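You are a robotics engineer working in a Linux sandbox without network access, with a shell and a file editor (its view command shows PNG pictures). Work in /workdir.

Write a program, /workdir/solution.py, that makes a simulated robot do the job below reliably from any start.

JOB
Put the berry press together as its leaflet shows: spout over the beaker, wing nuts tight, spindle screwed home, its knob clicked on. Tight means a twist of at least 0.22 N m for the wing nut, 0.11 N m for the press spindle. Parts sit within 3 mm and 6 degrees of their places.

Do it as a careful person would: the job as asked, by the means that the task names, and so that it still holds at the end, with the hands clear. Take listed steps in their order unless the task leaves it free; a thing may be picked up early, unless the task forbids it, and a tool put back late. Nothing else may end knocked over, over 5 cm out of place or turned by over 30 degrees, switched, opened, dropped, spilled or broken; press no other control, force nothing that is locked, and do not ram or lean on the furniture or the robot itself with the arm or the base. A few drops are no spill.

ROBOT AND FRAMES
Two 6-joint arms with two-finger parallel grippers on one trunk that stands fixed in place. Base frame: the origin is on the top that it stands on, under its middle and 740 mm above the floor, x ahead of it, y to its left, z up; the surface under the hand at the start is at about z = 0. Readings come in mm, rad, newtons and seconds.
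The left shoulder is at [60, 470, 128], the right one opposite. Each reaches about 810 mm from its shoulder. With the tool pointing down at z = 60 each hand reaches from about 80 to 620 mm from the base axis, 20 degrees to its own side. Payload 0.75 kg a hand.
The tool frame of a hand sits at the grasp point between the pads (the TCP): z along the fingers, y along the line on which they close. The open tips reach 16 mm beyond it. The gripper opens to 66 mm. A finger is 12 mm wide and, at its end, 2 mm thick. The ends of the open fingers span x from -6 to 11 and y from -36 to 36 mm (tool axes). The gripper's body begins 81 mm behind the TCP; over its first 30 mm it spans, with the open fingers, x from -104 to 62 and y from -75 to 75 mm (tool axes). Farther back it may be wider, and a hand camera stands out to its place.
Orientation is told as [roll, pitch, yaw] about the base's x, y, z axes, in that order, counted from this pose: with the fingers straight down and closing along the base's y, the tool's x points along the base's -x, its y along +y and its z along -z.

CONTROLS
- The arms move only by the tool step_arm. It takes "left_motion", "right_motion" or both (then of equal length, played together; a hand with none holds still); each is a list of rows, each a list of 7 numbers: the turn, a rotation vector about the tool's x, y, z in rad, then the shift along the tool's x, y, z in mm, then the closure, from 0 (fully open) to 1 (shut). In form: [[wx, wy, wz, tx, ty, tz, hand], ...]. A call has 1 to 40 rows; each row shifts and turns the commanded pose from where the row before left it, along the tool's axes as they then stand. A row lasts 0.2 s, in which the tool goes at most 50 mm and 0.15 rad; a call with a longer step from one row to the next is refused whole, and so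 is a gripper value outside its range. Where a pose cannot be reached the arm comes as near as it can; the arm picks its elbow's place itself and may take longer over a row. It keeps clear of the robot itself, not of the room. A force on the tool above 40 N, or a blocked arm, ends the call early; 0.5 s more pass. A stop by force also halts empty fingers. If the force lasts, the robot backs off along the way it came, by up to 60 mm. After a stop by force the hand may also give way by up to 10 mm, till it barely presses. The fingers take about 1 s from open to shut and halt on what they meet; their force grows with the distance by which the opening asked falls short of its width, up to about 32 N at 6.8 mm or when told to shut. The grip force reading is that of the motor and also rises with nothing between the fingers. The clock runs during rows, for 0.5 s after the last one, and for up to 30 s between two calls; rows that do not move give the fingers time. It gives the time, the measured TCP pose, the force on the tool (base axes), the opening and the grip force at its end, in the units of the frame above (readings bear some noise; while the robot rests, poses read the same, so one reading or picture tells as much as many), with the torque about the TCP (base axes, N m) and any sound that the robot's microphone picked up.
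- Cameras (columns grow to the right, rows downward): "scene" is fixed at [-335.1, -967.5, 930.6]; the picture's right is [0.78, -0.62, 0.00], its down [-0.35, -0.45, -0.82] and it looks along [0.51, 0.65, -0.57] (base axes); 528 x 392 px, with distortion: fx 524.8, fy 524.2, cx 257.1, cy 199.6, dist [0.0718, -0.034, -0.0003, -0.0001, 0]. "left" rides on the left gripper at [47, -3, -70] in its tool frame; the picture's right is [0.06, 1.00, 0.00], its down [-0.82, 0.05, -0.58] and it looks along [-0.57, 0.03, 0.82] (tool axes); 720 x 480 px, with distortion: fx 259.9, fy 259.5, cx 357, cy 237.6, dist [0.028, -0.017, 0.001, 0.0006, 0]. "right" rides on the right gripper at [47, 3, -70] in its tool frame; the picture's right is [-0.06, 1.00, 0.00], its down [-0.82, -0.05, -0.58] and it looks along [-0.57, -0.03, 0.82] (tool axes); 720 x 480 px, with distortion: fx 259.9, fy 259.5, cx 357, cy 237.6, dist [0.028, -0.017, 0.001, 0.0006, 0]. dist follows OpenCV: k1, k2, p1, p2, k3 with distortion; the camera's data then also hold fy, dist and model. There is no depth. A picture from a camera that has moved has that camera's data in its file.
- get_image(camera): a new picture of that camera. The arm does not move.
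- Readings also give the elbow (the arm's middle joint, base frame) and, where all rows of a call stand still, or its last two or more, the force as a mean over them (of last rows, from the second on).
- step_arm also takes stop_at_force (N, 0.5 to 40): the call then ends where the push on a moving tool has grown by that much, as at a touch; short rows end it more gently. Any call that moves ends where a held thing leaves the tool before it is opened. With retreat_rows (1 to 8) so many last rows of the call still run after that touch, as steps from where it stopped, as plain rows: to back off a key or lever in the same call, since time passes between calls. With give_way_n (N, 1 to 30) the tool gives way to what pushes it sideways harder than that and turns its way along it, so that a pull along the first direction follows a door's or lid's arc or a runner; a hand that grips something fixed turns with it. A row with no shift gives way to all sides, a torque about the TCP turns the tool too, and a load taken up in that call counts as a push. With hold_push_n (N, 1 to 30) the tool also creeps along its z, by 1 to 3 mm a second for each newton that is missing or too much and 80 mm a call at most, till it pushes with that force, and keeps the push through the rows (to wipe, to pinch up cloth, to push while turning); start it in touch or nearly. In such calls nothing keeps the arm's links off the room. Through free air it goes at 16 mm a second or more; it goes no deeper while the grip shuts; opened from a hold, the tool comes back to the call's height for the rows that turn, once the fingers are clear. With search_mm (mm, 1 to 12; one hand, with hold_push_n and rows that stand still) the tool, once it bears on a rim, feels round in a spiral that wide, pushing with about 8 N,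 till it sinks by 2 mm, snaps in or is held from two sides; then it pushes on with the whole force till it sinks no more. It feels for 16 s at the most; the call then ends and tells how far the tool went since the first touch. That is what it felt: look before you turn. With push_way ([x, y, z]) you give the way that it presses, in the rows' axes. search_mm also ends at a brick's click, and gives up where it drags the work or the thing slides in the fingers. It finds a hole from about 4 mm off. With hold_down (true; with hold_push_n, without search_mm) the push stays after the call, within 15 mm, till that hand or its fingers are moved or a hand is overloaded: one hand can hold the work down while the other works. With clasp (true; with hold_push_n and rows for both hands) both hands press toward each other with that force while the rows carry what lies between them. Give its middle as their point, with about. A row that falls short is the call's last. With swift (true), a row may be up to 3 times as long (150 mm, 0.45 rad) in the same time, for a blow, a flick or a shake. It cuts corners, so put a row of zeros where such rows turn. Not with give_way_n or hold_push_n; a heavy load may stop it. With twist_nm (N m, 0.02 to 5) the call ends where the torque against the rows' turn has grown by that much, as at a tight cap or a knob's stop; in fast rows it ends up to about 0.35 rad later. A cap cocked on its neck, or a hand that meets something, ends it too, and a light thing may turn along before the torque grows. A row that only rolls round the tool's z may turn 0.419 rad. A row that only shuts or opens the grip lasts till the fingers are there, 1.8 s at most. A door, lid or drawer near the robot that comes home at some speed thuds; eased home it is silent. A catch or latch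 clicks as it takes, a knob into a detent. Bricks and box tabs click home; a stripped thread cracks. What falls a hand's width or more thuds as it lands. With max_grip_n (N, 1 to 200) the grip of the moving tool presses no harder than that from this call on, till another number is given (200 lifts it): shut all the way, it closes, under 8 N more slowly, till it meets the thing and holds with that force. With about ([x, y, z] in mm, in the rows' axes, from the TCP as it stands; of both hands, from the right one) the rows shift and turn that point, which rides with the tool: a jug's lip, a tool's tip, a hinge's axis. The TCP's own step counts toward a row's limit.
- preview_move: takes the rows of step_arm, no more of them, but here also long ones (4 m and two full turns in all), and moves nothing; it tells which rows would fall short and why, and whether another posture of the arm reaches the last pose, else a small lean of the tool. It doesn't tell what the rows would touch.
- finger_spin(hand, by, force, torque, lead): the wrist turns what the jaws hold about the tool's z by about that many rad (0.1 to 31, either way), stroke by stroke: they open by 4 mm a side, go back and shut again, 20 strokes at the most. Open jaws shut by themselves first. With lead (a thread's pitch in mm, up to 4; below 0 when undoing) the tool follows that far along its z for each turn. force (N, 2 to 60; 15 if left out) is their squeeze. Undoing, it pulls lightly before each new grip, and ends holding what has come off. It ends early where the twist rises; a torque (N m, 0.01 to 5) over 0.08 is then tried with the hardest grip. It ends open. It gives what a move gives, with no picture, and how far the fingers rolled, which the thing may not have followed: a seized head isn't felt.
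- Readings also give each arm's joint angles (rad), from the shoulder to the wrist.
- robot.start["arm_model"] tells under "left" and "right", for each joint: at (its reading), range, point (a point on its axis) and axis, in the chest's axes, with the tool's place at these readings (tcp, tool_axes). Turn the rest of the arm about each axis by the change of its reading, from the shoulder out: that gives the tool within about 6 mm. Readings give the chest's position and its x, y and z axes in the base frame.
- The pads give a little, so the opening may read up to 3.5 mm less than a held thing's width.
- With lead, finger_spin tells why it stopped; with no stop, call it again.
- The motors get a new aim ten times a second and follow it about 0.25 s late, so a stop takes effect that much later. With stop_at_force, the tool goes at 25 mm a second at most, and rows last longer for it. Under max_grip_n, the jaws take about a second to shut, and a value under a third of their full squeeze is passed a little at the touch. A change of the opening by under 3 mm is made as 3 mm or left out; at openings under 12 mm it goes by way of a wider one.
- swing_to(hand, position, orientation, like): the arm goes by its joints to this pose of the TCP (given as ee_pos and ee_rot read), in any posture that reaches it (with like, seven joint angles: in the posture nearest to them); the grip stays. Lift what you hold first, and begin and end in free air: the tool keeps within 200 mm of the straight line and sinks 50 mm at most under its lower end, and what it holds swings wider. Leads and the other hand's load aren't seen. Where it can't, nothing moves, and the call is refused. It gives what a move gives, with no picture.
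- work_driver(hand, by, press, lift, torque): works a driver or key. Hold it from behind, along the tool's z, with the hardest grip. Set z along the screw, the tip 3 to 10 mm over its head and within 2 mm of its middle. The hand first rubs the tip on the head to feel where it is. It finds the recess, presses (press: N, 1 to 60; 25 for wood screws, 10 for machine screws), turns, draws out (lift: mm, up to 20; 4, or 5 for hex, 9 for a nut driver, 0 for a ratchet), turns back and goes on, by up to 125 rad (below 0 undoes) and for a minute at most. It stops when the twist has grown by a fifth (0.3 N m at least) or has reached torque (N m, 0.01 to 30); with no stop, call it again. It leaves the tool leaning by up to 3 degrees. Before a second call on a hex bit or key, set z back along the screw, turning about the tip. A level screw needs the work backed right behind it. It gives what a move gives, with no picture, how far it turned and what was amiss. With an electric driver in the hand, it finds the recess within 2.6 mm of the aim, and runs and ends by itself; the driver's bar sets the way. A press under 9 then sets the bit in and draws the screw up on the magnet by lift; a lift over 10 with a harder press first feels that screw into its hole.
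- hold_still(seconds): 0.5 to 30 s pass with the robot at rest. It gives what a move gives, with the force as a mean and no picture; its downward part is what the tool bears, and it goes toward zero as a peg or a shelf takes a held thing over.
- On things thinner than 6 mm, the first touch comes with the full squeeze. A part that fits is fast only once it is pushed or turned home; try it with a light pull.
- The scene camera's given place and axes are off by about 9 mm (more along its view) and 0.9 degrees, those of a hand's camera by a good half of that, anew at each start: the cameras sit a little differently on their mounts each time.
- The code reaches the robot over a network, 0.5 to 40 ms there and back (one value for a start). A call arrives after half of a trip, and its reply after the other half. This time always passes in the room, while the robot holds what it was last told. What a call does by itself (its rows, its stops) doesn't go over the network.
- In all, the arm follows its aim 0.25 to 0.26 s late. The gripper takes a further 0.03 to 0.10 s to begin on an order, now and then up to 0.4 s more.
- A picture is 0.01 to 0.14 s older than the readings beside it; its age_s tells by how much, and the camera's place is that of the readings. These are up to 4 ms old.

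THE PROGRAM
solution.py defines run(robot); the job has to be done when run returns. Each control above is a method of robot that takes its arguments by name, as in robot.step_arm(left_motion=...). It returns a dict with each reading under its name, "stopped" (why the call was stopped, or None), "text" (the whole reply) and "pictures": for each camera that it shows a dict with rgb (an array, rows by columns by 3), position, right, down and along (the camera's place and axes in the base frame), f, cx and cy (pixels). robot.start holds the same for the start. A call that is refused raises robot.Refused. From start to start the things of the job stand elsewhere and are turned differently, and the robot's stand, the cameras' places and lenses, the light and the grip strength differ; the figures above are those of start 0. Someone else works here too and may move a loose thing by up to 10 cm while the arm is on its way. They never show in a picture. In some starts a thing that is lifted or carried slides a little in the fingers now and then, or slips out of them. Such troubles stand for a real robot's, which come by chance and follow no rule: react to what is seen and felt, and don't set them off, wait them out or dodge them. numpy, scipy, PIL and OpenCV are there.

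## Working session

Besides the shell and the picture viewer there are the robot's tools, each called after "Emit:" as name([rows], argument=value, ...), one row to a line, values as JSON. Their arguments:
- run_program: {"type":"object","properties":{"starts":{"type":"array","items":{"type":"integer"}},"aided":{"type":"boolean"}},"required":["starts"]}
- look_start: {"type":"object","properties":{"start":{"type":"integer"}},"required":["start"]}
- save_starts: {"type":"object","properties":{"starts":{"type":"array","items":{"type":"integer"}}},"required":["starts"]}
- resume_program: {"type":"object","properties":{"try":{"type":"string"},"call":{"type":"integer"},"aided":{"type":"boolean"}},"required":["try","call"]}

Start 0 reads:
time_s: 0.0
left_ee_pos: [396.4, 470.2, 267.8]
left_ee_rot: [0.003, 0.014, -0.004]
left_ft_force: [0.1, -0.6, -0.4]
left_wrist_torque: [0.02, 0.02, -0.02]
left_width: 65.9
left_gripper_force: 0.0
left_joint angles: [0.002, -0.059, 0.0, 1.51, -0.003, 1.707, -0.003]
left_elbow: [101.1, 470.1, 431.1]
right_ee_pos: [356.0, -400.7, 272.6]
right_ee_rot: [-0.005, 0.012, 0.0]
right_ft_force: [-0.7, 0.5, 0.4]
right_wrist_torque: [0.02, 0.01, 0.0]
right_width: 65.9
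right_gripper_force: 0.0
right_joint angles: [0.232, -0.166, 0.0, 1.607, -0.002, 1.714, 0.23]
right_elbow: [68.9, -468.1, 433.8]
chest position: [-0.2, -0.2, 128.0]
chest axes: [[1.0, 0.0, 0.0], [0.0, 1.0, 0.0], [0.0, 0.0, 1.0]]
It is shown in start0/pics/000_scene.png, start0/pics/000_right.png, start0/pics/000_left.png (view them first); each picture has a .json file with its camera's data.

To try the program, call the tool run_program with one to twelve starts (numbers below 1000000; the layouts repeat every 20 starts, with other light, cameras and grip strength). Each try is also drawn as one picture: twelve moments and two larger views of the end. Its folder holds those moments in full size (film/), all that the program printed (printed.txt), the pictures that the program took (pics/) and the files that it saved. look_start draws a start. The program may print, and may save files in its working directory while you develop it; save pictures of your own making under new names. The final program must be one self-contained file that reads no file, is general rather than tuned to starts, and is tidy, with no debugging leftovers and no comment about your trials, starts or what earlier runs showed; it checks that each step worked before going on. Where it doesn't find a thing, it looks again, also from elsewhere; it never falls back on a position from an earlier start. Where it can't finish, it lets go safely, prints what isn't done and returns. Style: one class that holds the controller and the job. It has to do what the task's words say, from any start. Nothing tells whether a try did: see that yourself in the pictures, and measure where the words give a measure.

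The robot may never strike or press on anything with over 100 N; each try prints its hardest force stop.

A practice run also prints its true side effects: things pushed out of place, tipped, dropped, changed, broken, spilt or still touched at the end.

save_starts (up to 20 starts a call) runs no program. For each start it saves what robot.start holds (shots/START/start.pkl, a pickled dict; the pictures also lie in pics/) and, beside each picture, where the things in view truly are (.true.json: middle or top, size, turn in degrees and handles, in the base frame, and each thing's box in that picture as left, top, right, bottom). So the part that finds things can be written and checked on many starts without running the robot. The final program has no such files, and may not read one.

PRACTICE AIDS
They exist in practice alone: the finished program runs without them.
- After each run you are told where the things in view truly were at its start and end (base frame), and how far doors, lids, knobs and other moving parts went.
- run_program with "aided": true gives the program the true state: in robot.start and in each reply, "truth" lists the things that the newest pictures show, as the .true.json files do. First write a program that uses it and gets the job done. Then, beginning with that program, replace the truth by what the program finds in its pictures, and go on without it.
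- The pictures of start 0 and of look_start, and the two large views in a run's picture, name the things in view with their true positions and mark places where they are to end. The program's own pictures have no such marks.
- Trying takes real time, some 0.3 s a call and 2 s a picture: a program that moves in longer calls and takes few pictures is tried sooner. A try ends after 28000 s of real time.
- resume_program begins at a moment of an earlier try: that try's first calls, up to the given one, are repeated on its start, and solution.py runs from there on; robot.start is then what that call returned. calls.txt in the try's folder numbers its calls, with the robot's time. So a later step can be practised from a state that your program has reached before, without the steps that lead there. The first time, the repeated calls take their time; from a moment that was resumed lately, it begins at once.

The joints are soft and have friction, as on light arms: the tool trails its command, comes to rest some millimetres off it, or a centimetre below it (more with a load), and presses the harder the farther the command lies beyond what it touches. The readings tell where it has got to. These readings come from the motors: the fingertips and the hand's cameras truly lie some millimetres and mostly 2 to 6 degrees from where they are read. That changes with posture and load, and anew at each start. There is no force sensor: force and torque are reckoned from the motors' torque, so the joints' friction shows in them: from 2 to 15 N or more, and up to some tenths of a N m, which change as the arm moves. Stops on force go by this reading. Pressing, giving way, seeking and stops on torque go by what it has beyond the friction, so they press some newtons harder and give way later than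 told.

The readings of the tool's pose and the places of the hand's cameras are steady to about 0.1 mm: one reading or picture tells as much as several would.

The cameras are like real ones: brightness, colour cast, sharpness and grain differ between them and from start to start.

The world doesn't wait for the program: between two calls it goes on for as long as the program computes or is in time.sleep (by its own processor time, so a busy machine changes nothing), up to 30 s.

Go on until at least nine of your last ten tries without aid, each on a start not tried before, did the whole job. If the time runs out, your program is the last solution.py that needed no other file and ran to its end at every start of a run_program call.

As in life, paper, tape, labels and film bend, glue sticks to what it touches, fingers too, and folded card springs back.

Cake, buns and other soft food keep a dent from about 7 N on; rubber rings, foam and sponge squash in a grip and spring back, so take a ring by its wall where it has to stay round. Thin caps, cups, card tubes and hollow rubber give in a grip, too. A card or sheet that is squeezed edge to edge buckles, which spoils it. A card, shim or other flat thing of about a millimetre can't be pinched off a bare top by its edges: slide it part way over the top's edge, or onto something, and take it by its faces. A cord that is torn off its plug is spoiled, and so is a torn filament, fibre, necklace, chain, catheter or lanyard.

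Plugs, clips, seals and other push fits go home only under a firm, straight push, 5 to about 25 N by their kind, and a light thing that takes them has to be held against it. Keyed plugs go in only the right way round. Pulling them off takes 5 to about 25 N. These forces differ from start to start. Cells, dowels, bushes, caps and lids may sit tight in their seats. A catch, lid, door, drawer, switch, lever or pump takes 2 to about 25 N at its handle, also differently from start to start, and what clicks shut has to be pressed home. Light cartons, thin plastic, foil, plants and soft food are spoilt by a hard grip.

```bash
cd /workdir; ls -laR . | head -50; cat start0/pics/*.json; nproc; free -g; python3 -V; pip list 2>/dev/null
```

```text
.:
total 16
drwxr-xr-x  4 agent agent 4096 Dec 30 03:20 .
drwxr-xr-x 22 root  root  4096 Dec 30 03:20 ..
drwxr-xr-x  2 agent agent 4096 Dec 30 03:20 pics
drwxr-xr-x  3 agent agent 4096 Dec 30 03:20 start0

./pics:
total 8
drwxr-xr-x 2 agent agent 4096 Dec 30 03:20 .
drwxr-xr-x 4 agent agent 4096 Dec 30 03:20 ..

./start0:
total 12
drwxr-xr-x 3 agent agent 4096 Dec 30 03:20 .
drwxr-xr-x 4 agent agent 4096 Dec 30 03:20 ..
drwxr-xr-x 2 agent agent 4096 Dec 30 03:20 pics

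./start0/pics:
total 1340
drwxr-xr-x 2 agent agent   4096 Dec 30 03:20 .
drwxr-xr-x 3 agent agent   4096 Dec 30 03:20 ..
-rw-r--r-- 1 agent agent    268 Jan  1  1970 000_left.json
-rw-r--r-- 1 agent agent 520124 Jan  1  1970 000_left.png
-rw-r--r-- 1 agent agent    271 Jan  1  1970 000_right.json
-rw-r--r-- 1 agent agent 503756 Jan  1  1970 000_right.png
-rw-r--r-- 1 agent agent    276 Jan  1  1970 000_scene.json
-rw-r--r-- 1 agent agent 325705 Jan  1  1970 000_scene.png
{"position": [349.8, 467.4, 339.3], "right": [-0.057, 0.9983, 0.0035], "down": [0.8246, 0.0451, 0.5639], "along": [0.5628, 0.035, -0.8259], "f": 259.9, "cx": 357.0, "cy": 237.6, "fy": 259.5, "dist": [0.028, -0.017, 0.001, 0.0006, 0], "model": "radial", "age_s": 0.049}{"position": [310.3, -396.4, 344.8], "right": [0.0579, 0.9983, -0.0054], "down": [0.8237, -0.0448, 0.5653], "along": [0.564, -0.0372, -0.8249], "f": 259.9, "cx": 357.0, "cy": 237.6, "fy": 259.5, "dist": [0.028, -0.017, 0.001, 0.0006, 0], "model": "radial", "age_s": 0.03}{"position": [-335.1, -967.5, 930.6], "right": [0.7849, -0.6197, 0.0], "down": [-0.3516, -0.4454, -0.8234], "along": [0.5102, 0.6463, -0.5675], "f": 524.8, "cx": 257.1, "cy": 199.6, "fy": 524.2, "dist": [0.0718, -0.034, -0.0003, -0.0001, 0], "model": "radial", "age_s": 0.031}2
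               total        used        free      shared  buff/cache   available
Mem:               3           0           3           0           0           3
Swap:              0           0           0
Python 3.13.15
```

View /workdir/start0/pics/000_scene.png

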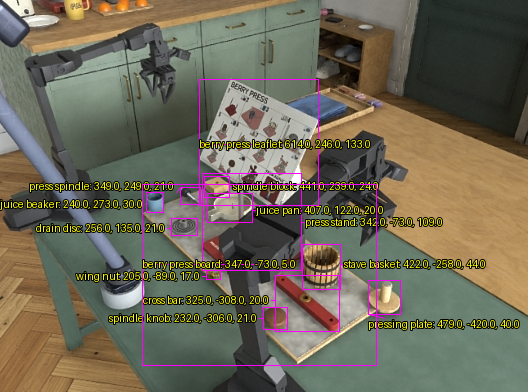

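View /workdir/start0/pics/000_right.png

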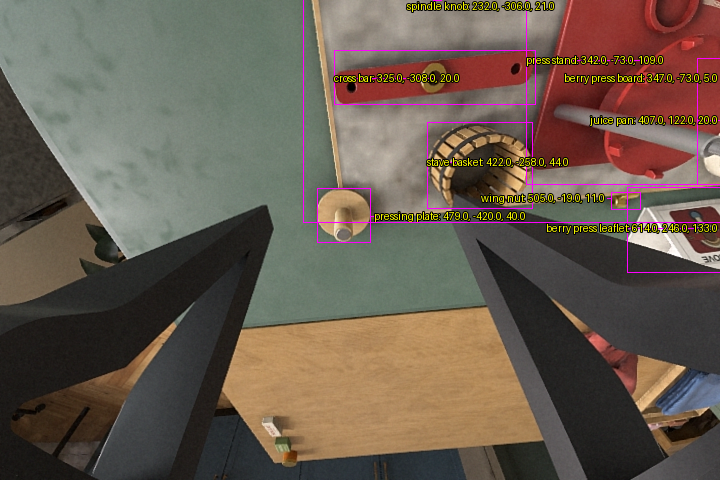

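View /workdir/start0/pics/000_left.png

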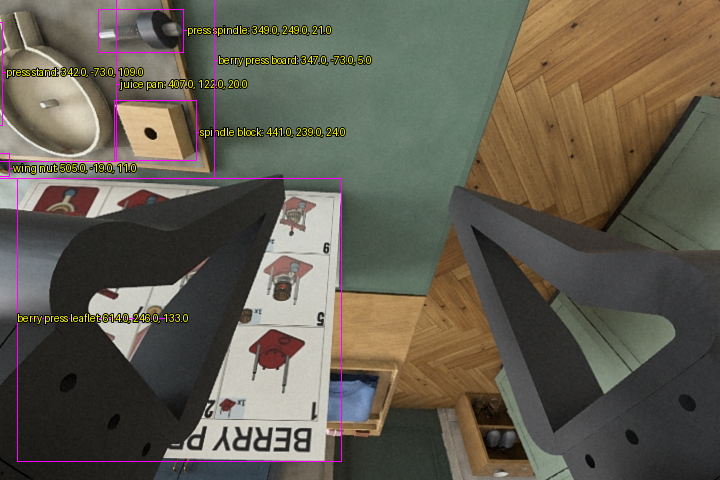

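Emit:
save_starts(starts=[0,1,2,3,4,5,6,7,8,9,10,11,12,13,14,15,16,17,18,19])

```text
shots/0: start.pkl, pics/000_scene.true.json, pics/000_right.true.json, pics/000_left.true.json
shots/1: start.pkl, pics/000_scene.true.json, pics/000_right.true.json, pics/000_left.true.json
shots/2: start.pkl, pics/000_scene.true.json, pics/000_right.true.json, pics/000_left.true.json
shots/3: start.pkl, pics/000_scene.true.json, pics/000_right.true.json, pics/000_left.true.json
shots/4: start.pkl, pics/000_scene.true.json, pics/000_right.true.json, pics/000_left.true.json
shots/5: start.pkl, pics/000_scene.true.json, pics/000_right.true.json, pics/000_left.true.json
shots/6: start.pkl, pics/000_scene.true.json, pics/000_right.true.json, pics/000_left.true.json
shots/7: start.pkl, pics/000_scene.true.json, pics/000_right.true.json, pics/000_left.true.json
shots/8: start.pkl, pics/000_scene.true.json, pics/000_right.true.json, pics/000_left.true.json
shots/9: start.pkl, pics/000_scene.true.json, pics/000_right.true.json, pics/000_left.true.json
shots/10: start.pkl, pics/000_scene.true.json, pics/000_right.true.json, pics/000_left.true.json
shots/11: start.pkl, pics/000_scene.true.json, pics/000_right.true.json, pics/000_left.true.json
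shots/12: start.pkl, pics/000_scene.true.json, pics/000_right.true.json, pics/000_left.true.json
shots/13: start.pkl, pics/000_scene.true.json, pics/000_right.true.json, pics/000_left.true.json
shots/14: start.pkl, pics/000_scene.true.json, pics/000_right.true.json, pics/000_left.true.json
shots/15: start.pkl, pics/000_scene.true.json, pics/000_right.true.json, pics/000_left.true.json
shots/16: start.pkl, pics/000_scene.true.json, pics/000_right.true.json, pics/000_left.true.json
shots/17: start.pkl, pics/000_scene.true.json, pics/000_right.true.json, pics/000_left.true.json
shots/18: start.pkl, pics/000_scene.true.json, pics/000_right.true.json, pics/000_left.true.json
shots/19: start.pkl, pics/000_scene.true.json, pics/000_right.true.json, pics/000_left.true.json
```

Emit:
look_start(start=1)

```text
time_s: 0.0
left_ee_pos: [287.2, 23.8, 242.5]
left_ee_rot: [0.014, 0.007, -0.005]
left_ft_force: [-0.6, 0.9, -0.4]
left_wrist_torque: [-0.01, 0.02, -0.01]
left_width: 66.0
left_gripper_force: 0.0
left_joint angles: [1.1, 0.62, 0.0, 0.595, 0.0, 1.944, 1.094]
left_elbow: [161.0, 270.9, 338.1]
right_ee_pos: [376.8, -321.1, 265.0]
right_ee_rot: [-0.005, 0.014, 0.002]
right_ft_force: [0.3, 0.1, 0.3]
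right_wrist_torque: [0.03, -0.01, -0.01]
right_width: 66.0
right_gripper_force: 0.0
right_joint angles: [0.438, -0.014, 0.0, 1.464, 0.002, 1.707, 0.435]
right_elbow: [110.0, -446.0, 429.2]
chest position: [0.2, 0.2, 128.0]
chest axes: [[1.0, 0.0, 0.0], [0.0, 1.0, 0.0], [0.0, 0.0, 1.0]]
pictures: runs/002_start1/pics/000_scene.png, runs/002_start1/pics/000_right.png, runs/002_start1/pics/000_left.png
```

```bash
cd /workdir; ls -R shots/0 runs; cat shots/0/pics/000_scene.true.json; echo; python3 -c "
import pickle,pprint
d=pickle.load(open('shots/0/start.pkl','rb'))
for k,v in d.items():
    if k=='pictures':
        for c,p in v.items(): print(c,{a:(b if a!='rgb' else b.shape) for a,b in p.items()})
    else: print(k); pprint.pprint(v)
"; python3 -c "import numpy,scipy,cv2,PIL;print(numpy.__version__,scipy.__version__,cv2.__version__,PIL.__version__)"; python3 -c "import matplotlib"; python3 -c "import sklearn";python3 -c "import torch"; which gcc g++ cc
```

```text
runs:
002_start1

runs/002_start1:
pics

runs/002_start1/pics:
000_left.json
000_left.png
000_right.json
000_right.png
000_scene.json
000_scene.png

shots/0:
pics
start.pkl

shots/0/pics:
000_left.json
000_left.png
000_left.true.json
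000_right.json
000_right.png
000_right.true.json
000_scene.json
000_scene.png
000_scene.true.json
{"time_s": 0.0, "things": [{"name": "press stand", "centre": [342.0, -73.0, 109.0], "size": [210.0, 200.0, 199.0], "yaw": -90.0, "tilt": 0, "foot_top_z": [9.0, 208.0], "box": [202, 173, 301, 270]}, {"name": "juice beaker", "centre": [240.0, 273.0, 30.0], "size": [50.0, 49.0, 41.0], "yaw": 68.0, "tilt": 0, "foot_top_z": [9.0, 50.0], "box": [146, 192, 163, 212]}, {"name": "juice pan", "centre": [407.0, 122.0, 20.0], "size": [116.0, 146.0, 21.0], "yaw": -90.0, "tilt": 0, "foot_top_z": [9.0, 30.0], "box": [207, 193, 252, 222]}, {"name": "drain disc", "centre": [256.0, 135.0, 21.0], "size": [76.0, 76.0, 24.0], "yaw": -25.0, "tilt": 0, "foot_top_z": [9.0, 33.0], "box": [171, 218, 197, 235]}, {"name": "stave basket", "centre": [422.0, -258.0, 44.0], "size": [92.0, 92.0, 70.0], "yaw": -90.0, "tilt": 0, "foot_top_z": [9.0, 79.0], "box": [302, 244, 340, 289]}, {"name": "pressing plate", "centre": [479.0, -420.0, 40.0], "size": [75.0, 75.0, 62.0], "yaw": 85.0, "tilt": 0, "foot_top_z": [9.0, 71.0], "box": [368, 280, 400, 314]}, {"name": "cross bar", "centre": [325.0, -308.0, 20.0], "size": [206.0, 30.0, 22.0], "yaw": -90.0, "tilt": 0, "foot_top_z": [9.0, 31.0], "box": [275, 275, 339, 331]}, {"name": "wing nut", "centre": [505.0, -19.0, 11.0], "size": [40.0, 16.0, 22.0], "yaw": -161.0, "tilt": 72, "foot_top_z": [-9.0, 31.0]}, {"name": "wing nut", "centre": [205.0, -89.0, 17.0], "size": [40.0, 16.0, 22.0], "yaw": 126.0, "tilt": 90, "foot_top_z": [9.0, 25.0], "box": [206, 270, 220, 279]}, {"name": "press spindle", "centre": [349.0, 249.0, 21.0], "size": [30.0, 30.0, 90.0], "yaw": -83.0, "tilt": 80, "foot_top_z": [-1.0, 44.0], "box": [180, 187, 200, 204]}, {"name": "spindle knob", "centre":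 [232.0, -306.0, 21.0], "size": [56.0, 56.0, 23.0], "yaw": -122.0, "tilt": 0, "foot_top_z": [9.0, 32.0], "box": [263, 307, 287, 329]}, {"name": "spindle block", "centre": [441.0, 239.0, 24.0], "size": [55.0, 55.0, 30.0], "yaw": -90.0, "tilt": 0, "foot_top_z": [9.0, 39.0], "box": [204, 176, 229, 197]}, {"name": "berry press leaflet", "centre": [614.0, 246.0, 133.0], "size": [420.0, 193.0, 265.0], "yaw": -88.0, "tilt": 0, "foot_top_z": [0.0, 265.0], "box": [199, 79, 318, 205]}, {"name": "berry press board", "centre": [347.0, -73.0, 5.0], "size": [700.0, 300.0, 9.0], "yaw": -90.0, "tilt": 0, "foot_top_z": [0.0, 9.0], "box": [142, 184, 376, 365]}]}
stopped
None
text
('time_s: 0.0\n'
 'left_ee_pos: [396.4, 470.2, 267.8]\n'
 'left_ee_rot: [0.003, 0.014, -0.004]\n'
 'left_ft_force: [0.1, -0.6, -0.4]\n'
 'left_wrist_torque: [0.02, 0.02, -0.02]\n'
 'left_width: 65.9\n'
 'left_gripper_force: 0.0\n'
 'left_joint angles: [0.002, -0.059, 0.0, 1.51, -0.003, 1.707, -0.003]\n'
 'left_elbow: [101.1, 470.1, 431.1]\n'
 'right_ee_pos: [356.0, -400.7, 272.6]\n'
 'right_ee_rot: [-0.005, 0.012, 0.0]\n'
 'right_ft_force: [-0.7, 0.5, 0.4]\n'
 'right_wrist_torque: [0.02, 0.01, 0.0]\n'
 'right_width: 65.9\n'
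 'right_gripper_force: 0.0\n'
 'right_joint angles: [0.232, -0.166, 0.0, 1.607, -0.002, 1.714, 0.23]\n'
 'right_elbow: [68.9, -468.1, 433.8]\n'
 'chest position: [-0.2, -0.2, 128.0]\n'
 'chest axes: [[1.0, 0.0, 0.0], [0.0, 1.0, 0.0], [0.0, 0.0, 1.0]]')
time_s
0.0
left_ee_pos
[396.4, 470.2, 267.8]
left_ee_rot
[0.003, 0.014, -0.004]
left_ft_force
[0.1, -0.6, -0.4]
left_wrist_torque
[0.02, 0.02, -0.02]
left_width
65.9
left_gripper_force
0.0
left_joint angles
[0.002, -0.059, 0.0, 1.51, -0.003, 1.707, -0.003]
left_elbow
[101.1, 470.1, 431.1]
right_ee_pos
[356.0, -400.7, 272.6]
right_ee_rot
[-0.005, 0.012, 0.0]
right_ft_force
[-0.7, 0.5, 0.4]
right_wrist_torque
[0.02, 0.01, 0.0]
right_width
65.9
right_gripper_force
0.0
right_joint angles
[0.232, -0.166, 0.0, 1.607, -0.002, 1.714, 0.23]
right_elbow
[68.9, -468.1, 433.8]
chest position
[-0.2, -0.2, 128.0]
chest axes
[[1.0, 0.0, 0.0], [0.0, 1.0, 0.0], [0.0, 0.0, 1.0]]
scene {'position': array([-335.1, -967.5,  930.6]), 'right': array([ 0.7849, -0.6197,  0.    ]), 'down': array([-0.3516, -0.4454, -0.8234]), 'along': array([ 0.5102,  0.6463, -0.5675]), 'f': 524.8, 'cx': 257.1, 'cy': 199.6, 'fy': 524.2, 'dist': array([ 0.0718, -0.034 , -0.0003, -0.0001,  0.    ]), 'model': 'radial', 'age_s': 0.031, 'rgb': (392, 528, 3)}
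right {'position': array([ 310.3, -396.4,  344.8]), 'right': array([ 0.0579,  0.9983, -0.0054]), 'down': array([ 0.8237, -0.0448,  0.5653]), 'along': array([ 0.564 , -0.0372, -0.8249]), 'f': 259.9, 'cx': 357.0, 'cy': 237.6, 'fy': 259.5, 'dist': array([ 0.028 , -0.017 ,  0.001 ,  0.0006,  0.    ]), 'model': 'radial', 'age_s': 0.03, 'rgb': (480, 720, 3)}
left {'position': array([349.8, 467.4, 339.3]), 'right': array([-0.057 ,  0.9983,  0.0035]), 'down': array([0.8246, 0.0451, 0.5639]), 'along': array([ 0.5628,  0.035 , -0.8259]), 'f': 259.9, 'cx': 357.0, 'cy': 237.6, 'fy': 259.5, 'dist': array([ 0.028 , -0.017 ,  0.001 ,  0.0006,  0.    ]), 'model': 'radial', 'age_s': 0.049, 'rgb': (480, 720, 3)}
arm_model
{'left': {'at': [0.00175, -0.06021, 0.0, 1.50901, -0.00279, 1.70693, -0.00332],
          'axis': [[0.0, 0.0, -1.0],
                   [0.0017, 1.0, 0.0],
                   [0.0, 0.0, 0.0],
                   [0.0017, 1.0, 0.0],
                   [-0.9926, 0.0017, -0.1216],
                   [0.0014, 1.0, 0.0028],
                   [0.0142, -0.0028, 0.9999]],
          'point': [[60.0, 470.0, -48.0],
                    [60.0, 470.0, 0.0],
                    [60.0, 470.0, 0.0],
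                    [101.4, 469.9, 303.1],
                    [299.9, 469.6, 327.4],
                    [399.2, 469.4, 339.6],
                    [397.7, 469.7, 234.8]],
          'range': [[-3.05433, 3.05433],
                    [-1.81514, 1.22173],
                    [0.0, 0.0],
                    [0.03491, 3.10669],
                    [-3.05433, 3.05433],
                    [-1.8326, 2.19911],
                    [-3.05433, 3.05433]],
          'slides': [False, False, False, False, False, False, False],
          'tcp': [396.4, 470.0, 139.8],
          'tool_axes': [[-0.9999, 0.0039, 0.0134],
                        [0.0039, 1.0, 0.0028],
                        [-0.0134, 0.0028, -0.9999]]},
 'right': {'at': [0.23143, -0.16563, 0.0, 1.6071, -0.00175, 1.71339, 0.22969],
           'axis': [[0.0, 0.0, 1.0],
                    [-0.2294, 0.9733, 0.0],
                    [0.0, 0.0, 0.0],
                    [-0.2294, 0.9733, 0.0],
                    [0.9652, 0.2275, 0.129],
                    [-0.2291, 0.9734, -0.0018],
                    [-0.0126, -0.0048, -0.9999]],
           'point': [[60.0, -470.0, -48.0],
                     [60.0, -470.0, 0.0],
                     [60.0, -470.0, 0.0],
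                     [69.0, -467.9, 305.7],
                     [262.1, -422.4, 331.5],
                     [358.6, -399.6, 344.4],
                     [357.3, -400.1, 239.7]],
           'range': [[-3.05433, 3.05433],
                     [-1.81514, 1.22173],
                     [0.0, 0.0],
                     [0.03491, 3.10669],
                     [-3.05433, 3.05433],
                     [-1.8326, 2.19911],
                     [-3.05433, 3.05433]],
           'slides': [False, False, False, False, False, False, False],
           'tcp': [356.2, -400.6, 144.7],
           'tool_axes': [[-0.9999, -0.0007, 0.0118],
                         [-0.0008, 1.0, -0.0048],
                         [-0.0118, -0.0048, -0.9999]]}}
2.3.5 1.16.1 4.12.0 12.3.0Traceback (most recent call last):
  File "<string>", line 1, in <module>
    import matplotlib
ModuleNotFoundError: No module named 'matplotlib'
Traceback (most recent call last):
  File "<string>", line 1, in <module>
    import sklearn
ModuleNotFoundError: No module named 'sklearn'
Traceback (most recent call last):
  File "<string>", line 1, in <module>
    import torch
ModuleNotFoundError: No module named 'torch'
which: no gcc in (/usr/local/sbin:/usr/local/bin:/usr/sbin:/usr/bin:/sbin:/bin)
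which: no g++ in (/usr/local/sbin:/usr/local/bin:/usr/sbin:/usr/bin:/sbin:/bin)
which: no cc in (/usr/local/sbin:/usr/local/bin:/usr/sbin:/usr/bin:/sbin:/bin)
```

View /workdir/runs/002_start1/pics/000_scene.png

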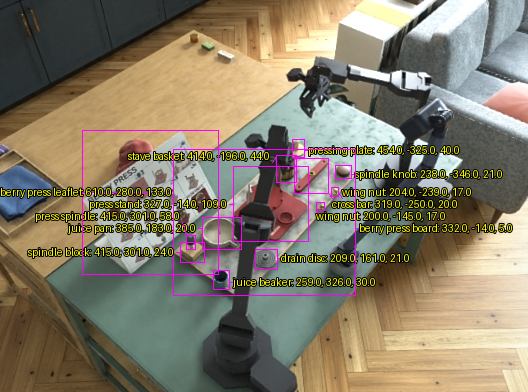

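View /workdir/runs/002_start1/pics/000_left.png

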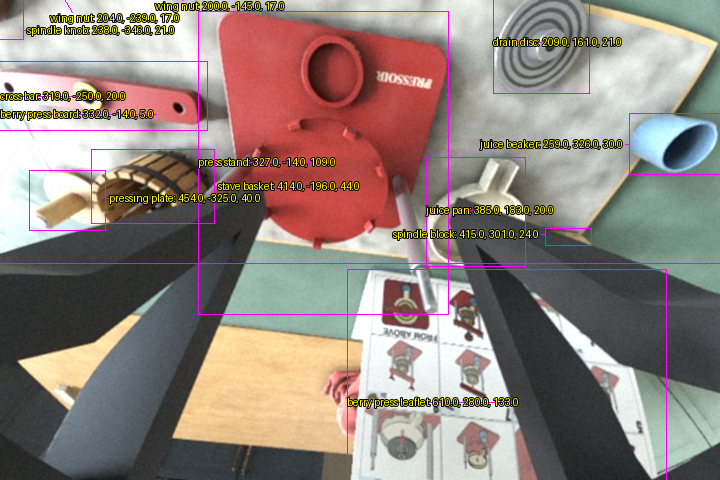

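```bash
cd /workdir; cat > truth.py <<'E'
import json,glob,pickle,numpy as np
def things(s):
    out={}
    for c in ['scene','left','right']:
        t=json.load(open(f'shots/{s}/pics/000_{c}.true.json'))
        for x in t['things']:
            out[(x['name'],tuple(x['centre']))]=x
    return sorted(out.values(),key=lambda x:x['name'])
if __name__=='__main__':
  for s in range(20):
    d=pickle.load(open(f'shots/{s}/start.pkl','rb'))
    print('---',s,d['left_ee_pos'],d['right_ee_pos'],d['pictures']['scene']['position'])
    for x in things(s):
        print('  ',x['name'][-14:],x['centre'],x['size'] if s<3 or x['name'] in('press stand',) else '',x['yaw'],x['tilt'], {k:v for k,v in x.items() if k not in('name','centre','size','yaw','tilt','box','foot_top_z')} or '')
E
python3 truth.py | sed 's/\.0//g'
```

```text
--- 0 [396.4, 470.2, 267.8] [356, -400.7, 272.6] [-335.1 -967.5  930.6]
   ry press board [347, -73, 5] [700, 300, 9] -90 0 
    press leaflet [614, 246, 133] [420, 193, 265] -88 0 
   cross bar [325, -308, 20] [206, 30, 22] -90 0 
   drain disc [256, 135, 21] [76, 76, 24] -25 0 
   juice beaker [240, 273, 30] [50, 49, 41] 68 0 
   juice pan [407, 122, 20] [116, 146, 21] -90 0 
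   press spindle [349, 249, 21] [30, 30, 90] -83 80 
   press stand [342, -73, 109] [210, 200, 199] -90 0 
   pressing plate [479, -420, 40] [75, 75, 62] 85 0 
   spindle block [441, 239, 24] [55, 55, 30] -90 0 
   spindle knob [232, -306, 21] [56, 56, 23] -122 0 
   stave basket [422, -258, 44] [92, 92, 70] -90 0 
   wing nut [505, -19, 11] [40, 16, 22] -161 72 
   wing nut [205, -89, 17] [40, 16, 22] 126 90 
--- 1 [287.2, 23.8, 242.5] [376.8, -321.1, 265] [-425.9  966.4 1461.7]
   ry press board [332, -14, 5] [700, 300, 9] -88 0 
    press leaflet [610, 280, 133] [420, 193, 265] -90 0 
   cross bar [319, -250, 20] [206, 30, 22] -88 0 
   drain disc [209, 161, 21] [76, 76, 24] 77 0 
   juice beaker [259, 326, 30] [50, 49, 41] 7 0 
   juice pan [385, 183, 20] [116, 146, 21] -88 0 
   press spindle [415, 301, 58] [30, 30, 90] -88 0 
   press stand [327, -14, 109] [210, 200, 199] -88 0 
   pressing plate [454, -325, 40] [75, 75, 62] -111 0 
   spindle block [415, 301, 24] [55, 55, 30] -88 0 
   spindle knob [238, -346, 21] [56, 56, 23] -105 0 
   stave basket [414, -196, 44] [92, 92, 70] -88 0 
   wing nut [200, -145, 17] [40, 16, 22] 97 90 
   wing nut [204, -239, 17] [40, 16, 22] 118 90 
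--- 2 [395, 470.5, 203.3] [269.3, -321, 362.4] [ -620.1 -1507.2  1558.9]
    press leaflet [607, 225, 133] [420, 193, 265] -91 0 
   cross bar [322, -381, 20] [206, 30, 22] -88 5 
   drain disc [194, 101, 21] [76, 76, 24] 104 0 
   juice beaker [172, 334, 26] [50, 49, 41] 138 16 
   juice pan [381, 171, 20] [116, 146, 21] -88 0 
   press spindle [327, 328, 19] [30, 30, 90] 107 71 
   press stand [235, -65, 107] [210, 200, 199] 2 1 
   pressing plate [454, -312, 40] [75, 75, 62] 107 0 
   spindle block [412, 289, 24] [55, 55, 30] -88 0 
   spindle knob [198, -357, 21] [56, 56, 23] -146 0 
   stave basket [409, -208, 44] [92, 92, 70] -88 0 
   wing nut [272, -242, 17] [40, 16, 22] 84 90 
   wing nut [274, -321, 17] [40, 16, 22] 84 90 
--- 3 [286.2, 35.9, 242.4] [311.8, -279.2, 316.8] [-214.9  871.8 1136.1]
   ry press board [280, 26, 5]  -90 0 
    press leaflet [559, 336, 133]  -89 0 
   cross bar [257, -209, 20]  -90 0 
   drain disc [148, 197, 21]  -179 0 
   juice beaker [208, 386, 27]  -98 22 
   juice pan [341, 221, 20]  -90 0 
   press spindle [302, 333, 21]  157 80 
   press stand [275, 26, 109] [210, 200, 199] -90 0 
   pressing plate [440, -309, 38]  -138 13 
   spindle block [376, 338, 24]  -90 0 
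   spindle knob [159, -266, 21]  -7 0 
   stave basket [354, -159, 44]  -90 0 
   wing nut [139, -69, 17]  104 90 
   wing nut [184, -210, 17]  8 90 
--- 4 [396.3, 470.5, 260.3] [324.9, -412.2, 266.3] [ 17.  762.6 709.9]
    press leaflet [615, 274, 133]  -91 0 
   cross bar [318, -255, 20]  -90 0 
   drain disc [181, 327, 19]  -177 12 
   juice beaker [298, 338, 28]  132 24 
   juice pan [400, 175, 20]  -90 0 
   press spindle [377, 280, 21]  61 80 
   press stand [335, -20, 109] [210, 200, 199] -90 0 
   pressing plate [409, -379, 39]  168 15 
   spindle block [435, 292, 24]  -90 0 
   spindle knob [185, -366, 19]  119 17 
   stave basket [473, -213, 44]  28 0 
   wing nut [183, -257, 9]  60 90 
   wing nut [259, -315, 17]  4 90 
--- 5 [336, 104.7, 242.4] [322.2, -144, 243] [ -763.2 -1309.9  1549.7]
   ry press board [340, 80, 5]  -90 0 
    press leaflet [610, 380, 133]  -90 0 
   cross bar [318, -155, 20]  -90 0 
   drain disc [214, 337, 21]  -114 0 
   juice beaker [229, 444, 26]  -120 17 
   juice pan [393, 283, 20]  -84 0 
   press spindle [353, 379, 21]  131 80 
   press stand [335, 80, 109] [210, 200, 199] -90 0 
   pressing plate [412, -251, 40]  -120 0 
   spindle block [435, 392, 24]  -90 0 
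   spindle knob [178, -260, 18]  15 14 
   stave basket [448, -106, 44]  -19 0 
   wing nut [179, 174, 11]  125 0 
   wing nut [230, -186, 17]  -167 90 
--- 6 [339.5, 93.4, 242.3] [275.2, -221.9, 301.4] [-342.8 -495.2  688. ]
   ry press board [327, 61, 5]  -89 0 
    press leaflet [595, 412, 133]  -90 0 
   cross bar [344, -236, 20]  -82 0 
   drain disc [244, 222, 21]  12 0 
   juice beaker [235, 398, 30]  84 0 
   juice pan [384, 256, 20]  -89 0 
   press spindle [185, 221, 19]  117 98 
   press stand [322, 60, 109] [210, 200, 199] -89 0 
   pressing plate [434, -235, 40]  -93 0 
   spindle block [417, 374, 24]  -89 0 
   spindle knob [205, -259, 21]  -63 0 
   stave basket [440, -119, 44]  -175 0 
   wing nut [193, -169, 17]  -105 90 
   wing nut [252, -194, 17]  -159 90 
--- 7 [334.5, 110.6, 242.8] [283.7, -210.3, 302.7] [-494.9 -840.8 1411.8]
   ry press board [288, 22, 5]  -91 0 
    press leaflet [562, 357, 133]  -89 0 
   cross bar [261, -213, 20]  -91 0 
   drain disc [149, 193, 21]  -118 0 
   juice beaker [300, 353, 30]  37 0 
   juice pan [353, 215, 20]  -91 0 
   press spindle [390, 332, 58]  -91 0 
   press stand [283, 22, 109] [210, 200, 199] -91 0 
   pressing plate [414, -285, 40]  119 0 
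   spindle block [390, 332, 24]  -91 0 
   spindle knob [182, -276, 21]  -91 0 
   stave basket [359, -165, 44]  -91 0 
   wing nut [145, -68, 17]  -171 90 
   wing nut [411, 14, 17]  -92 90 
--- 8 [346.8, 64.4, 242.3] [269.6, -228.7, 319.3] [-430.1 1031.9 1483. ]
   ry press board [331, 35, 5]  -89 0 
    press leaflet [608, 368, 133]  -88 0 
   cross bar [337, -324, 19]  98 5 
   drain disc [235, 226, 21]  -176 0 
   juice beaker [294, 396, 27]  -101 20 
   juice pan [388, 231, 20]  -89 0 
   press spindle [379, 368, 20]  84 75 
   press stand [326, 35, 109] [210, 200, 199] -89 0 
   pressing plate [302, -138, 40]  165 0 
   spindle block [421, 349, 24]  -89 0 
   spindle knob [196, -275, 21]  60 0 
   stave basket [410, -148, 44]  -89 0 
   wing nut [393, -277, 17]  -94 90 
   wing nut [210, -180, 17]  -54 90 
--- 9 [350, 49, 246.3] [271, -227.8, 320.6] [-393.9  792.2  977. ]
   ry press board [316, -1, 5]  -94 0 
    press leaflet [615, 267, 133]  -92 0 
   cross bar [276, -234, 20]  -94 0 
   drain disc [187, 201, 21]  -168 0 
   juice beaker [280, 328, 30]  -26 0 
   juice pan [391, 189, 20]  -94 0 
   press spindle [188, 301, 19]  172 71 
   press stand [308, -6, 109] [210, 200, 199] 84 0 
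   pressing plate [453, -342, 38]  -7 12 
   spindle block [435, 303, 24]  -94 0 
   spindle knob [363, -351, 21]  178 0 
   stave basket [393, -218, 44]  76 0 
   wing nut [219, -242, 17]  0 90 
   wing nut [470, -117, 9]  96 132 
--- 10 [300.4, 470.5, 324.8] [285.3, -343.3, 338.1] [ -563.7 -1147.6  1261.8]
   ry press board [342, -88, 5]  -90 0 
    press leaflet [619, 269, 133]  -90 0 
   cross bar [308, -414, 20]  -86 0 
   drain disc [256, 101, 21]  -90 0 
   juice beaker [248, 246, 30]  -54 0 
   juice pan [400, 107, 20]  -90 0 
   press spindle [202, 174, 21]  -155 80 
   press stand [337, -88, 109] [210, 200, 199] -90 0 
   pressing plate [413, -398, 40]  -68 0 
   spindle block [435, 224, 24]  -90 0 
   spindle knob [191, -388, 20]  138 19 
   stave basket [419, -273, 44]  -90 0 
   wing nut [197, -151, 17]  98 90 
   wing nut [202, -313, 17]  93 90 
--- 11 [293.6, 197.8, 296.4] [347.7, -62.5, 241.9] [-347.5 -686.8  938.4]
   ry press board [333, 141, 5]  -91 0 
    press leaflet [610, 430, 133]  -90 0 
   cross bar [306, -94, 20]  -91 0 
   drain disc [214, 314, 21]  -19 0 
   juice beaker [265, 419, 30]  10 0 
   juice pan [398, 334, 20]  -91 0 
   press spindle [372, 466, 21]  117 78 
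   press stand [328, 141, 109] [210, 200, 199] -91 0 
   pressing plate [432, -205, 40]  -123 0 
   spindle block [435, 451, 24]  -91 0 
   spindle knob [197, -200, 21]  -174 0 
   stave basket [404, -46, 44]  -91 0 
   wing nut [168, 174, 11]  89 0 
   wing nut [468, 39, 17]  80 90 
--- 12 [325.9, 134, 242.8] [274, -90.9, 279] [-182.2  861.8 1168.9]
   ry press board [333, 80, 5]  -88 0 
    press leaflet [618, 370, 133]  -89 0 
   cross bar [318, -156, 20]  -88 0 
   drain disc [243, 267, 21]  -88 0 
   juice beaker [235, 364, 30]  -162 0 
   juice pan [387, 276, 20]  -88 0 
   press spindle [324, 420, 21]  140 80 
   press stand [328, 79, 109] [210, 200, 199] -88 0 
   pressing plate [493, 101, 38]  173 14 
   spindle block [419, 394, 24]  -88 0 
   spindle knob [180, -182, 18]  136 15 
   stave basket [413, -103, 44]  -88 0 
   wing nut [252, -103, 17]  -145 90 
   wing nut [205, 1, 17]  84 90 
--- 13 [349.3, 51.5, 246.5] [285.6, -208.1, 312.4] [-419.2 1204.8 1333.5]
   ry press board [329, 34, 5]  -90 0 
   cross bar [303, -290, 20]  113 0 
   drain disc [185, 215, 21]  72 0 
   juice beaker [260, 378, 30]  -49 0 
   juice pan [389, 229, 20]  -90 0 
   press spindle [395, 489, 13]  141 80 
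   press stand [262, 37, 109] [210, 200, 199] 87 0 
   pressing plate [423, -255, 40]  5 0 
   spindle block [424, 345, 24]  -90 0 
   spindle knob [197, -291, 21]  -127 0 
   stave basket [465, -144, 44]  -98 0 
   wing nut [468, 42, 17]  -86 90 
   wing nut [340, -113, 17]  -117 90 
--- 14 [395.4, 470.3, 203.5] [298.5, -396.8, 348.4] [-78.9 549.3 979.8]
    press leaflet [620, 222, 133]  -90 0 
   cross bar [291, -346, 20]  -91 0 
   drain disc [215, 80, 21]  13 0 
   juice beaker [182, 183, 27]  123 19 
   juice pan [403, 109, 20]  -91 0 
   press spindle [389, 257, 19]  87 71 
   press stand [335, -85, 109] [210, 200, 199] -91 0 
   pressing plate [466, -420, 40]  59 0 
   spindle block [440, 225, 24]  -91 0 
   spindle knob [222, -425, 21]  49 0 
   stave basket [399, -276, 44]  84 0 
   wing nut [359, -384, 17]  25 90 
   wing nut [200, -331, 17]  147 90 
--- 15 [325.7, 135, 271.8] [304.6, -178.4, 243.7] [-447.2 -815.3  822.4]
   ry press board [340, 80, 5]  -90 0 
    press leaflet [615, 373, 133]  -92 0 
   cross bar [298, -165, 20]  -89 0 
   drain disc [248, 249, 21]  15 0 
   juice beaker [198, 410, 30]  -38 0 
   juice pan [400, 275, 20]  -90 0 
   press spindle [357, 393, 21]  43 80 
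   press stand [335, 80, 109] [210, 200, 199] -90 0 
   pressing plate [506, -264, 37]  163 11 
   spindle block [435, 392, 24]  -90 0 
   spindle knob [181, -128, 18]  -96 15 
   stave basket [415, -105, 44]  -90 0 
   wing nut [180, 120, 11]  -144 117 
   wing nut [206, -225, 17]  177 90 
--- 16 [341.8, 84.8, 242.4] [351.6, -225.6, 244.2] [-297.7  792.  1163.7]
   ry press board [339, 77, 5]  -88 0 
    press leaflet [611, 367, 133]  -90 0 
   cross bar [309, -212, 20]  -73 0 
   drain disc [501, 35, 19]  9 11 
   juice beaker [176, 168, 27]  -111 22 
   juice pan [341, 273, 20]  105 0 
   press spindle [476, 159, 21]  81 78 
   press stand [334, 77, 109] [210, 200, 199] -88 0 
   pressing plate [494, -236, 40]  180 0 
   spindle block [424, 392, 24]  -88 0 
   spindle knob [182, -94, 18]  10 14 
   stave basket [436, -103, 44]  -67 0 
   wing nut [225, -159, 17]  15 90 
   wing nut [200, -235, 17]  -83 90 
--- 17 [344.9, 73.4, 242.7] [320.2, -268.7, 298.8] [-198.7  936.5 1577.9]
   ry press board [333, 27, 5]  -91 0 
    press leaflet [605, 312, 133]  -90 0 
   cross bar [308, -208, 20]  -91 0 
   drain disc [208, 195, 21]  -84 0 
   juice beaker [179, 309, 28]  97 25 
   juice pan [396, 221, 20]  -91 0 
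   press spindle [472, 321, 24]  83 89 
   press stand [328, 27, 109] [210, 200, 199] -91 0 
   pressing plate [434, -333, 39]  -35 15 
   spindle block [432, 338, 24]  -91 0 
   spindle knob [199, -317, 21]  -128 0 
   stave basket [406, -159, 44]  -91 0 
   wing nut [184, -215, 17]  -171 90 
   wing nut [255, -241, 17]  -112 90 
--- 18 [286.6, 27.9, 241.6] [360.5, -321.8, 244.2] [-611.6  774.9  907.3]
   ry press board [280, -35, 5]  -88 0 
    press leaflet [560, 280, 133]  -90 0 
   cross bar [270, -345, 20]  -88 0 
   drain disc [136, 148, 21]  91 0 
   juice beaker [173, 299, 30]  50 0 
   juice pan [332, 163, 20]  -88 0 
   press spindle [298, 277, 21]  -104 80 
   press stand [275, -35, 109] [210, 200, 199] -88 0 
   pressing plate [427, -335, 40]  -143 0 
   spindle block [362, 281, 24]  -88 0 
   spindle knob [246, -192, 21]  3 0 
   stave basket [363, -216, 44]  -88 0 
   wing nut [324, -300, 17]  65 90 
   wing nut [152, -149, 17]  -76 90 
--- 19 [300.3, 470.8, 314.7] [324.2, -337.8, 319.3] [-631.6 1518.9 1577.1]
   ry press board [281, -23, 5]  -89 0 
    press leaflet [564, 269, 133]  -89 0 
   cross bar [149, -252, 20]  145 0 
   drain disc [137, 163, 21]  59 0 
   juice beaker [205, 303, 30]  48 0 
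   juice pan [336, 173, 20]  -89 0 
   press spindle [430, 13, 15]  -168 90 
   press stand [276, -24, 109] [210, 200, 199] -89 0 
   pressing plate [404, -324, 40]  -109 0 
   spindle block [368, 291, 24]  -89 0 
   spindle knob [194, -380, 20]  -42 19 
   stave basket [361, -206, 44]  -89 0 
   wing nut [143, -110, 17]  111 90 
   wing nut [315, -295, 17]  63 90 
```

```bash
cd /workdir; mkdir -p v; python3 -c "
import cv2,numpy as np,pickle
ims=[pickle.load(open(f'shots/{s}/start.pkl','rb'))['pictures']['scene']['rgb'][...,::-1] for s in range(20)]
print([i.shape for i in ims])
for k in range(2):
  L=[cv2.resize(i,(528,392)) for i in ims[k*9:k*9+9]]
  cv2.imwrite(f'v/scenes{k}.png',np.vstack([np.hstack(L[r*3:r*3+3]) for r in range(3)]))
"
```

```text
[(392, 528, 3), (392, 528, 3), (392, 528, 3), (392, 528, 3), (392, 528, 3), (392, 528, 3), (392, 528, 3), (392, 528, 3), (392, 528, 3), (392, 528, 3), (392, 528, 3), (392, 528, 3), (392, 528, 3), (392, 528, 3), (392, 528, 3), (392, 528, 3), (392, 528, 3), (392, 528, 3), (392, 528, 3), (392, 528, 3)]
```

View /workdir/v/scenes0.png

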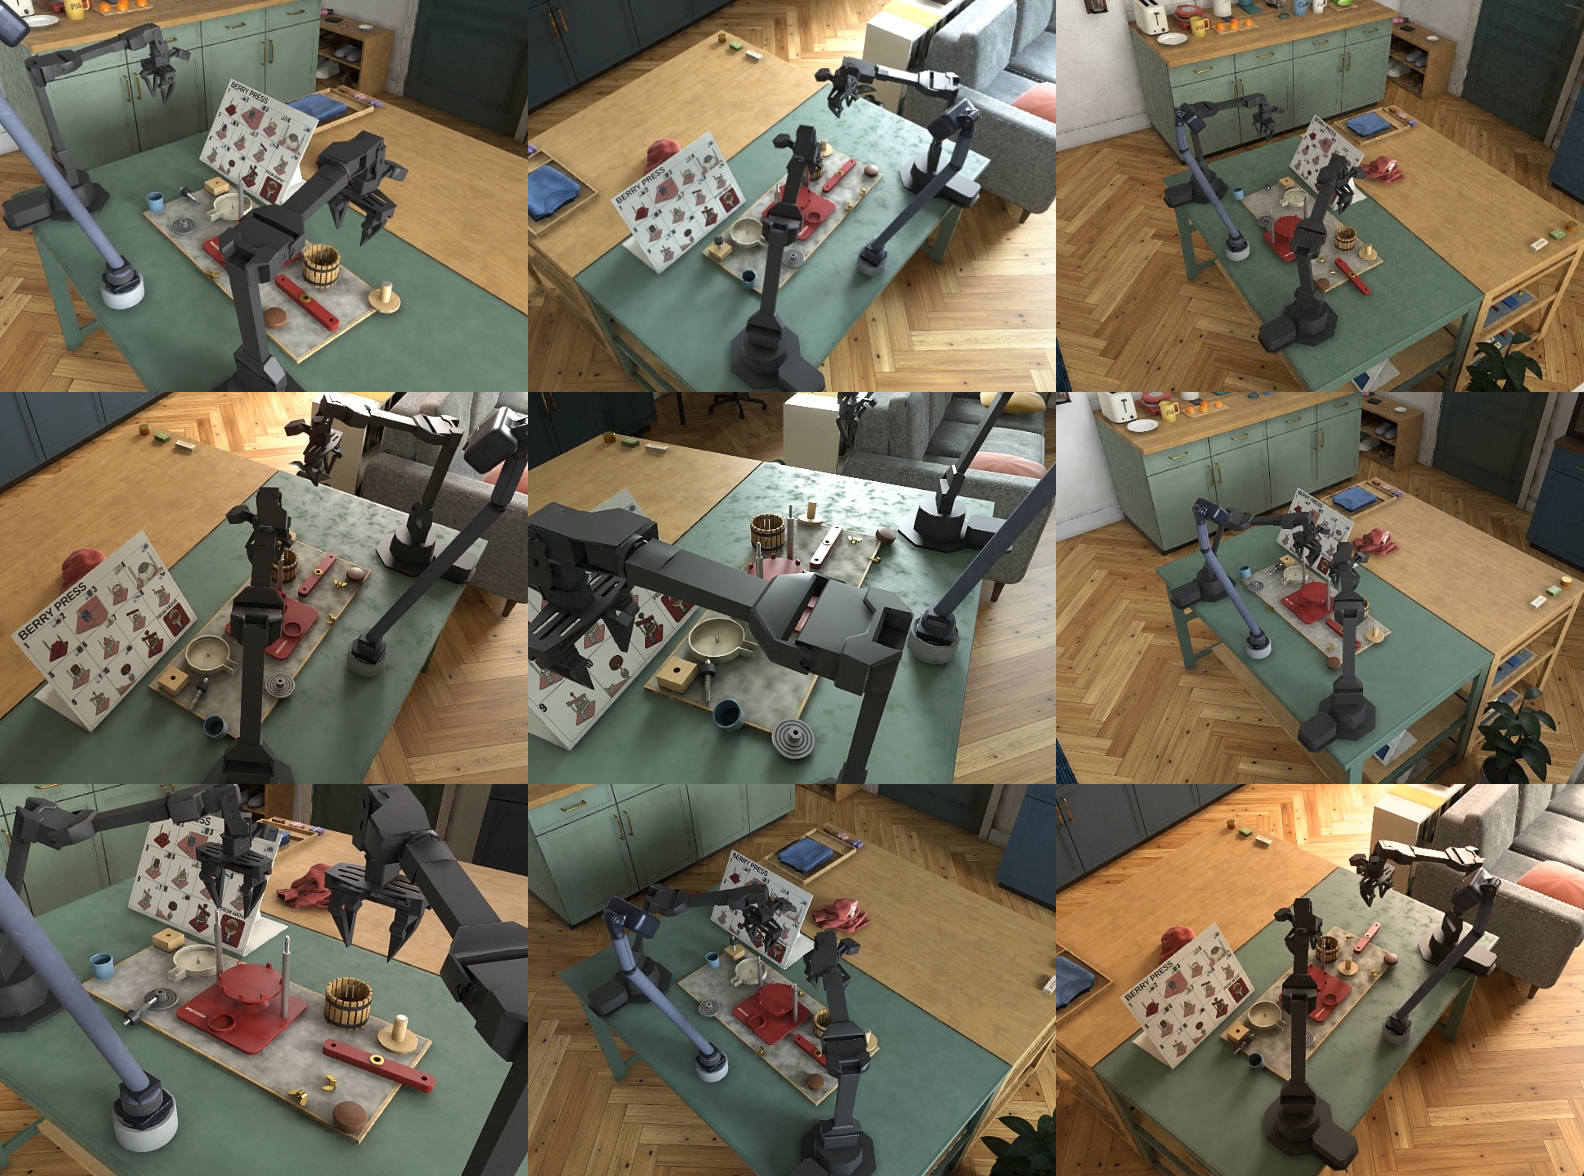

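```bash
cd /workdir; cat > base0.py <<'E'
import numpy as np, pickle, time, os
from scipy.spatial.transform import Rotation as Rot
R0=np.diag([-1.,1,-1])
def rpy2R(r): return Rot.from_euler('xyz',r).as_matrix()@R0
def R2rpy(R): return Rot.from_matrix(R@R0).as_euler('xyz')
class B:
    def __init__(s,robot):
        s.r=robot; s.last=robot.start
        s.cmd={h:s.pose(h) for h in('left','right')}
        s.grip={'left':0.,'right':0.}
    def pose(s,h): return np.array(s.last[h+'_ee_pos'],float),rpy2R(s.last[h+'_ee_rot'])
    def go(s,h,p,R,step=30,grip=None,hold=2,**k):
        p=np.array(p,float)
        if grip is not None: s.grip[h]=grip
        p0,Q0=s.cmd[h]
        w=Rot.from_matrix(Q0.T@R).as_rotvec()
        n=int(max(1,np.ceil(np.linalg.norm(p-p0)/step),np.ceil(np.linalg.norm(w)/.12)))
        rows=[];Q=Q0
        for i in range(n):
            rows.append([*(w/n),*(Q.T@(p-p0)/n),s.grip[h]]); Q=Q@Rot.from_rotvec(w/n).as_matrix()
        rows+= [[0,0,0,0,0,0,s.grip[h]]]*hold
        rows=[[float(x) for x in r] for r in rows]
        t=time.time()
        s.last=s.r.step_arm(**{h+'_motion':rows},**k)
        s.cmd[h]=(p,R)
        q,Q=s.pose(h)
        print(h,'go',p.round(1),'err',(q-p).round(1),np.degrees(Rot.from_matrix(Q@R.T).as_rotvec()).round(2),'F',s.last[h+'_ft_force'],s.last['stopped'],list(s.last.get('pictures',{})),'t',s.last['time_s'],round(time.time()-t,2))
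        return s.last
    def pic(s,c):
        t=time.time(); r=s.r.get_image(camera=c); print('pic',c,round(time.time()-t,2),list(r)); return r
E
cat base0.py > solution.py; cat >> solution.py <<'E'
def run(robot):
    print(os.getcwd(), [a for a in dir(robot) if a[0]!='_'])
    b=B(robot)
    r=b.go('left',[440,300,260],rpy2R([0,-.6,0])); print(r['text'])
    r=b.pic('left'); print(r['text'])
    b.go('left',[480,360,250],rpy2R([0,-.9,0])); b.pic('left')
    b.go('left',[480,246,250],rpy2R([0,-.9,0])); b.pic('left')
    b.go('left',[480,130,250],rpy2R([0,-.9,0])); b.pic('left')
    b.go('left',[470,130,180],rpy2R([0,-.8,0])); b.pic('left')
    b.go('left',[470,246,180],rpy2R([0,-.8,0])); b.pic('left')
    b.go('left',[470,360,180],rpy2R([0,-.8,0])); b.pic('left')
    b.go('left',[380,250,200],rpy2R([0,0,0])); b.pic('left')
    b.go('left',[380,250,100],rpy2R([0,0,0])); b.pic('left')
    b.go('left',[400,122,100],rpy2R([0,0,0])); b.pic('left')
    b.go('left',[280,135,100],rpy2R([0,0,0])); b.pic('left')
    b.go('left',[260,273,100],rpy2R([0,0,0])); b.pic('left')
    b.go('right',[440,-400,140],rpy2R([0,0,0])); b.pic('right')
    b.go('right',[420,-258,140],rpy2R([0,0,0])); b.pic('right')
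    b.go('right',[330,-308,100],rpy2R([0,0,0])); b.pic('right')
    b.go('right',[240,-308,80],rpy2R([0,0,0])); b.pic('right')
    b.go('right',[205,-308,60],rpy2R([0,0,0])); b.pic('right')
    b.go('right',[205,-308,280],rpy2R([0,0,0]))
    b.go('right',[205,-89,280],rpy2R([0,0,0])); b.pic('right')
    b.go('right',[205,-89,60],rpy2R([0,0,0])); b.pic('right')
    b.go('right',[205,-89,280],rpy2R([0,0,0]))
    b.go('right',[380,-73,280],rpy2R([0,0,0])); b.pic('right')
    b.go('right',[380,-163,240],rpy2R([0,0,0])); b.pic('right')
E
```

```text
(no output)
```

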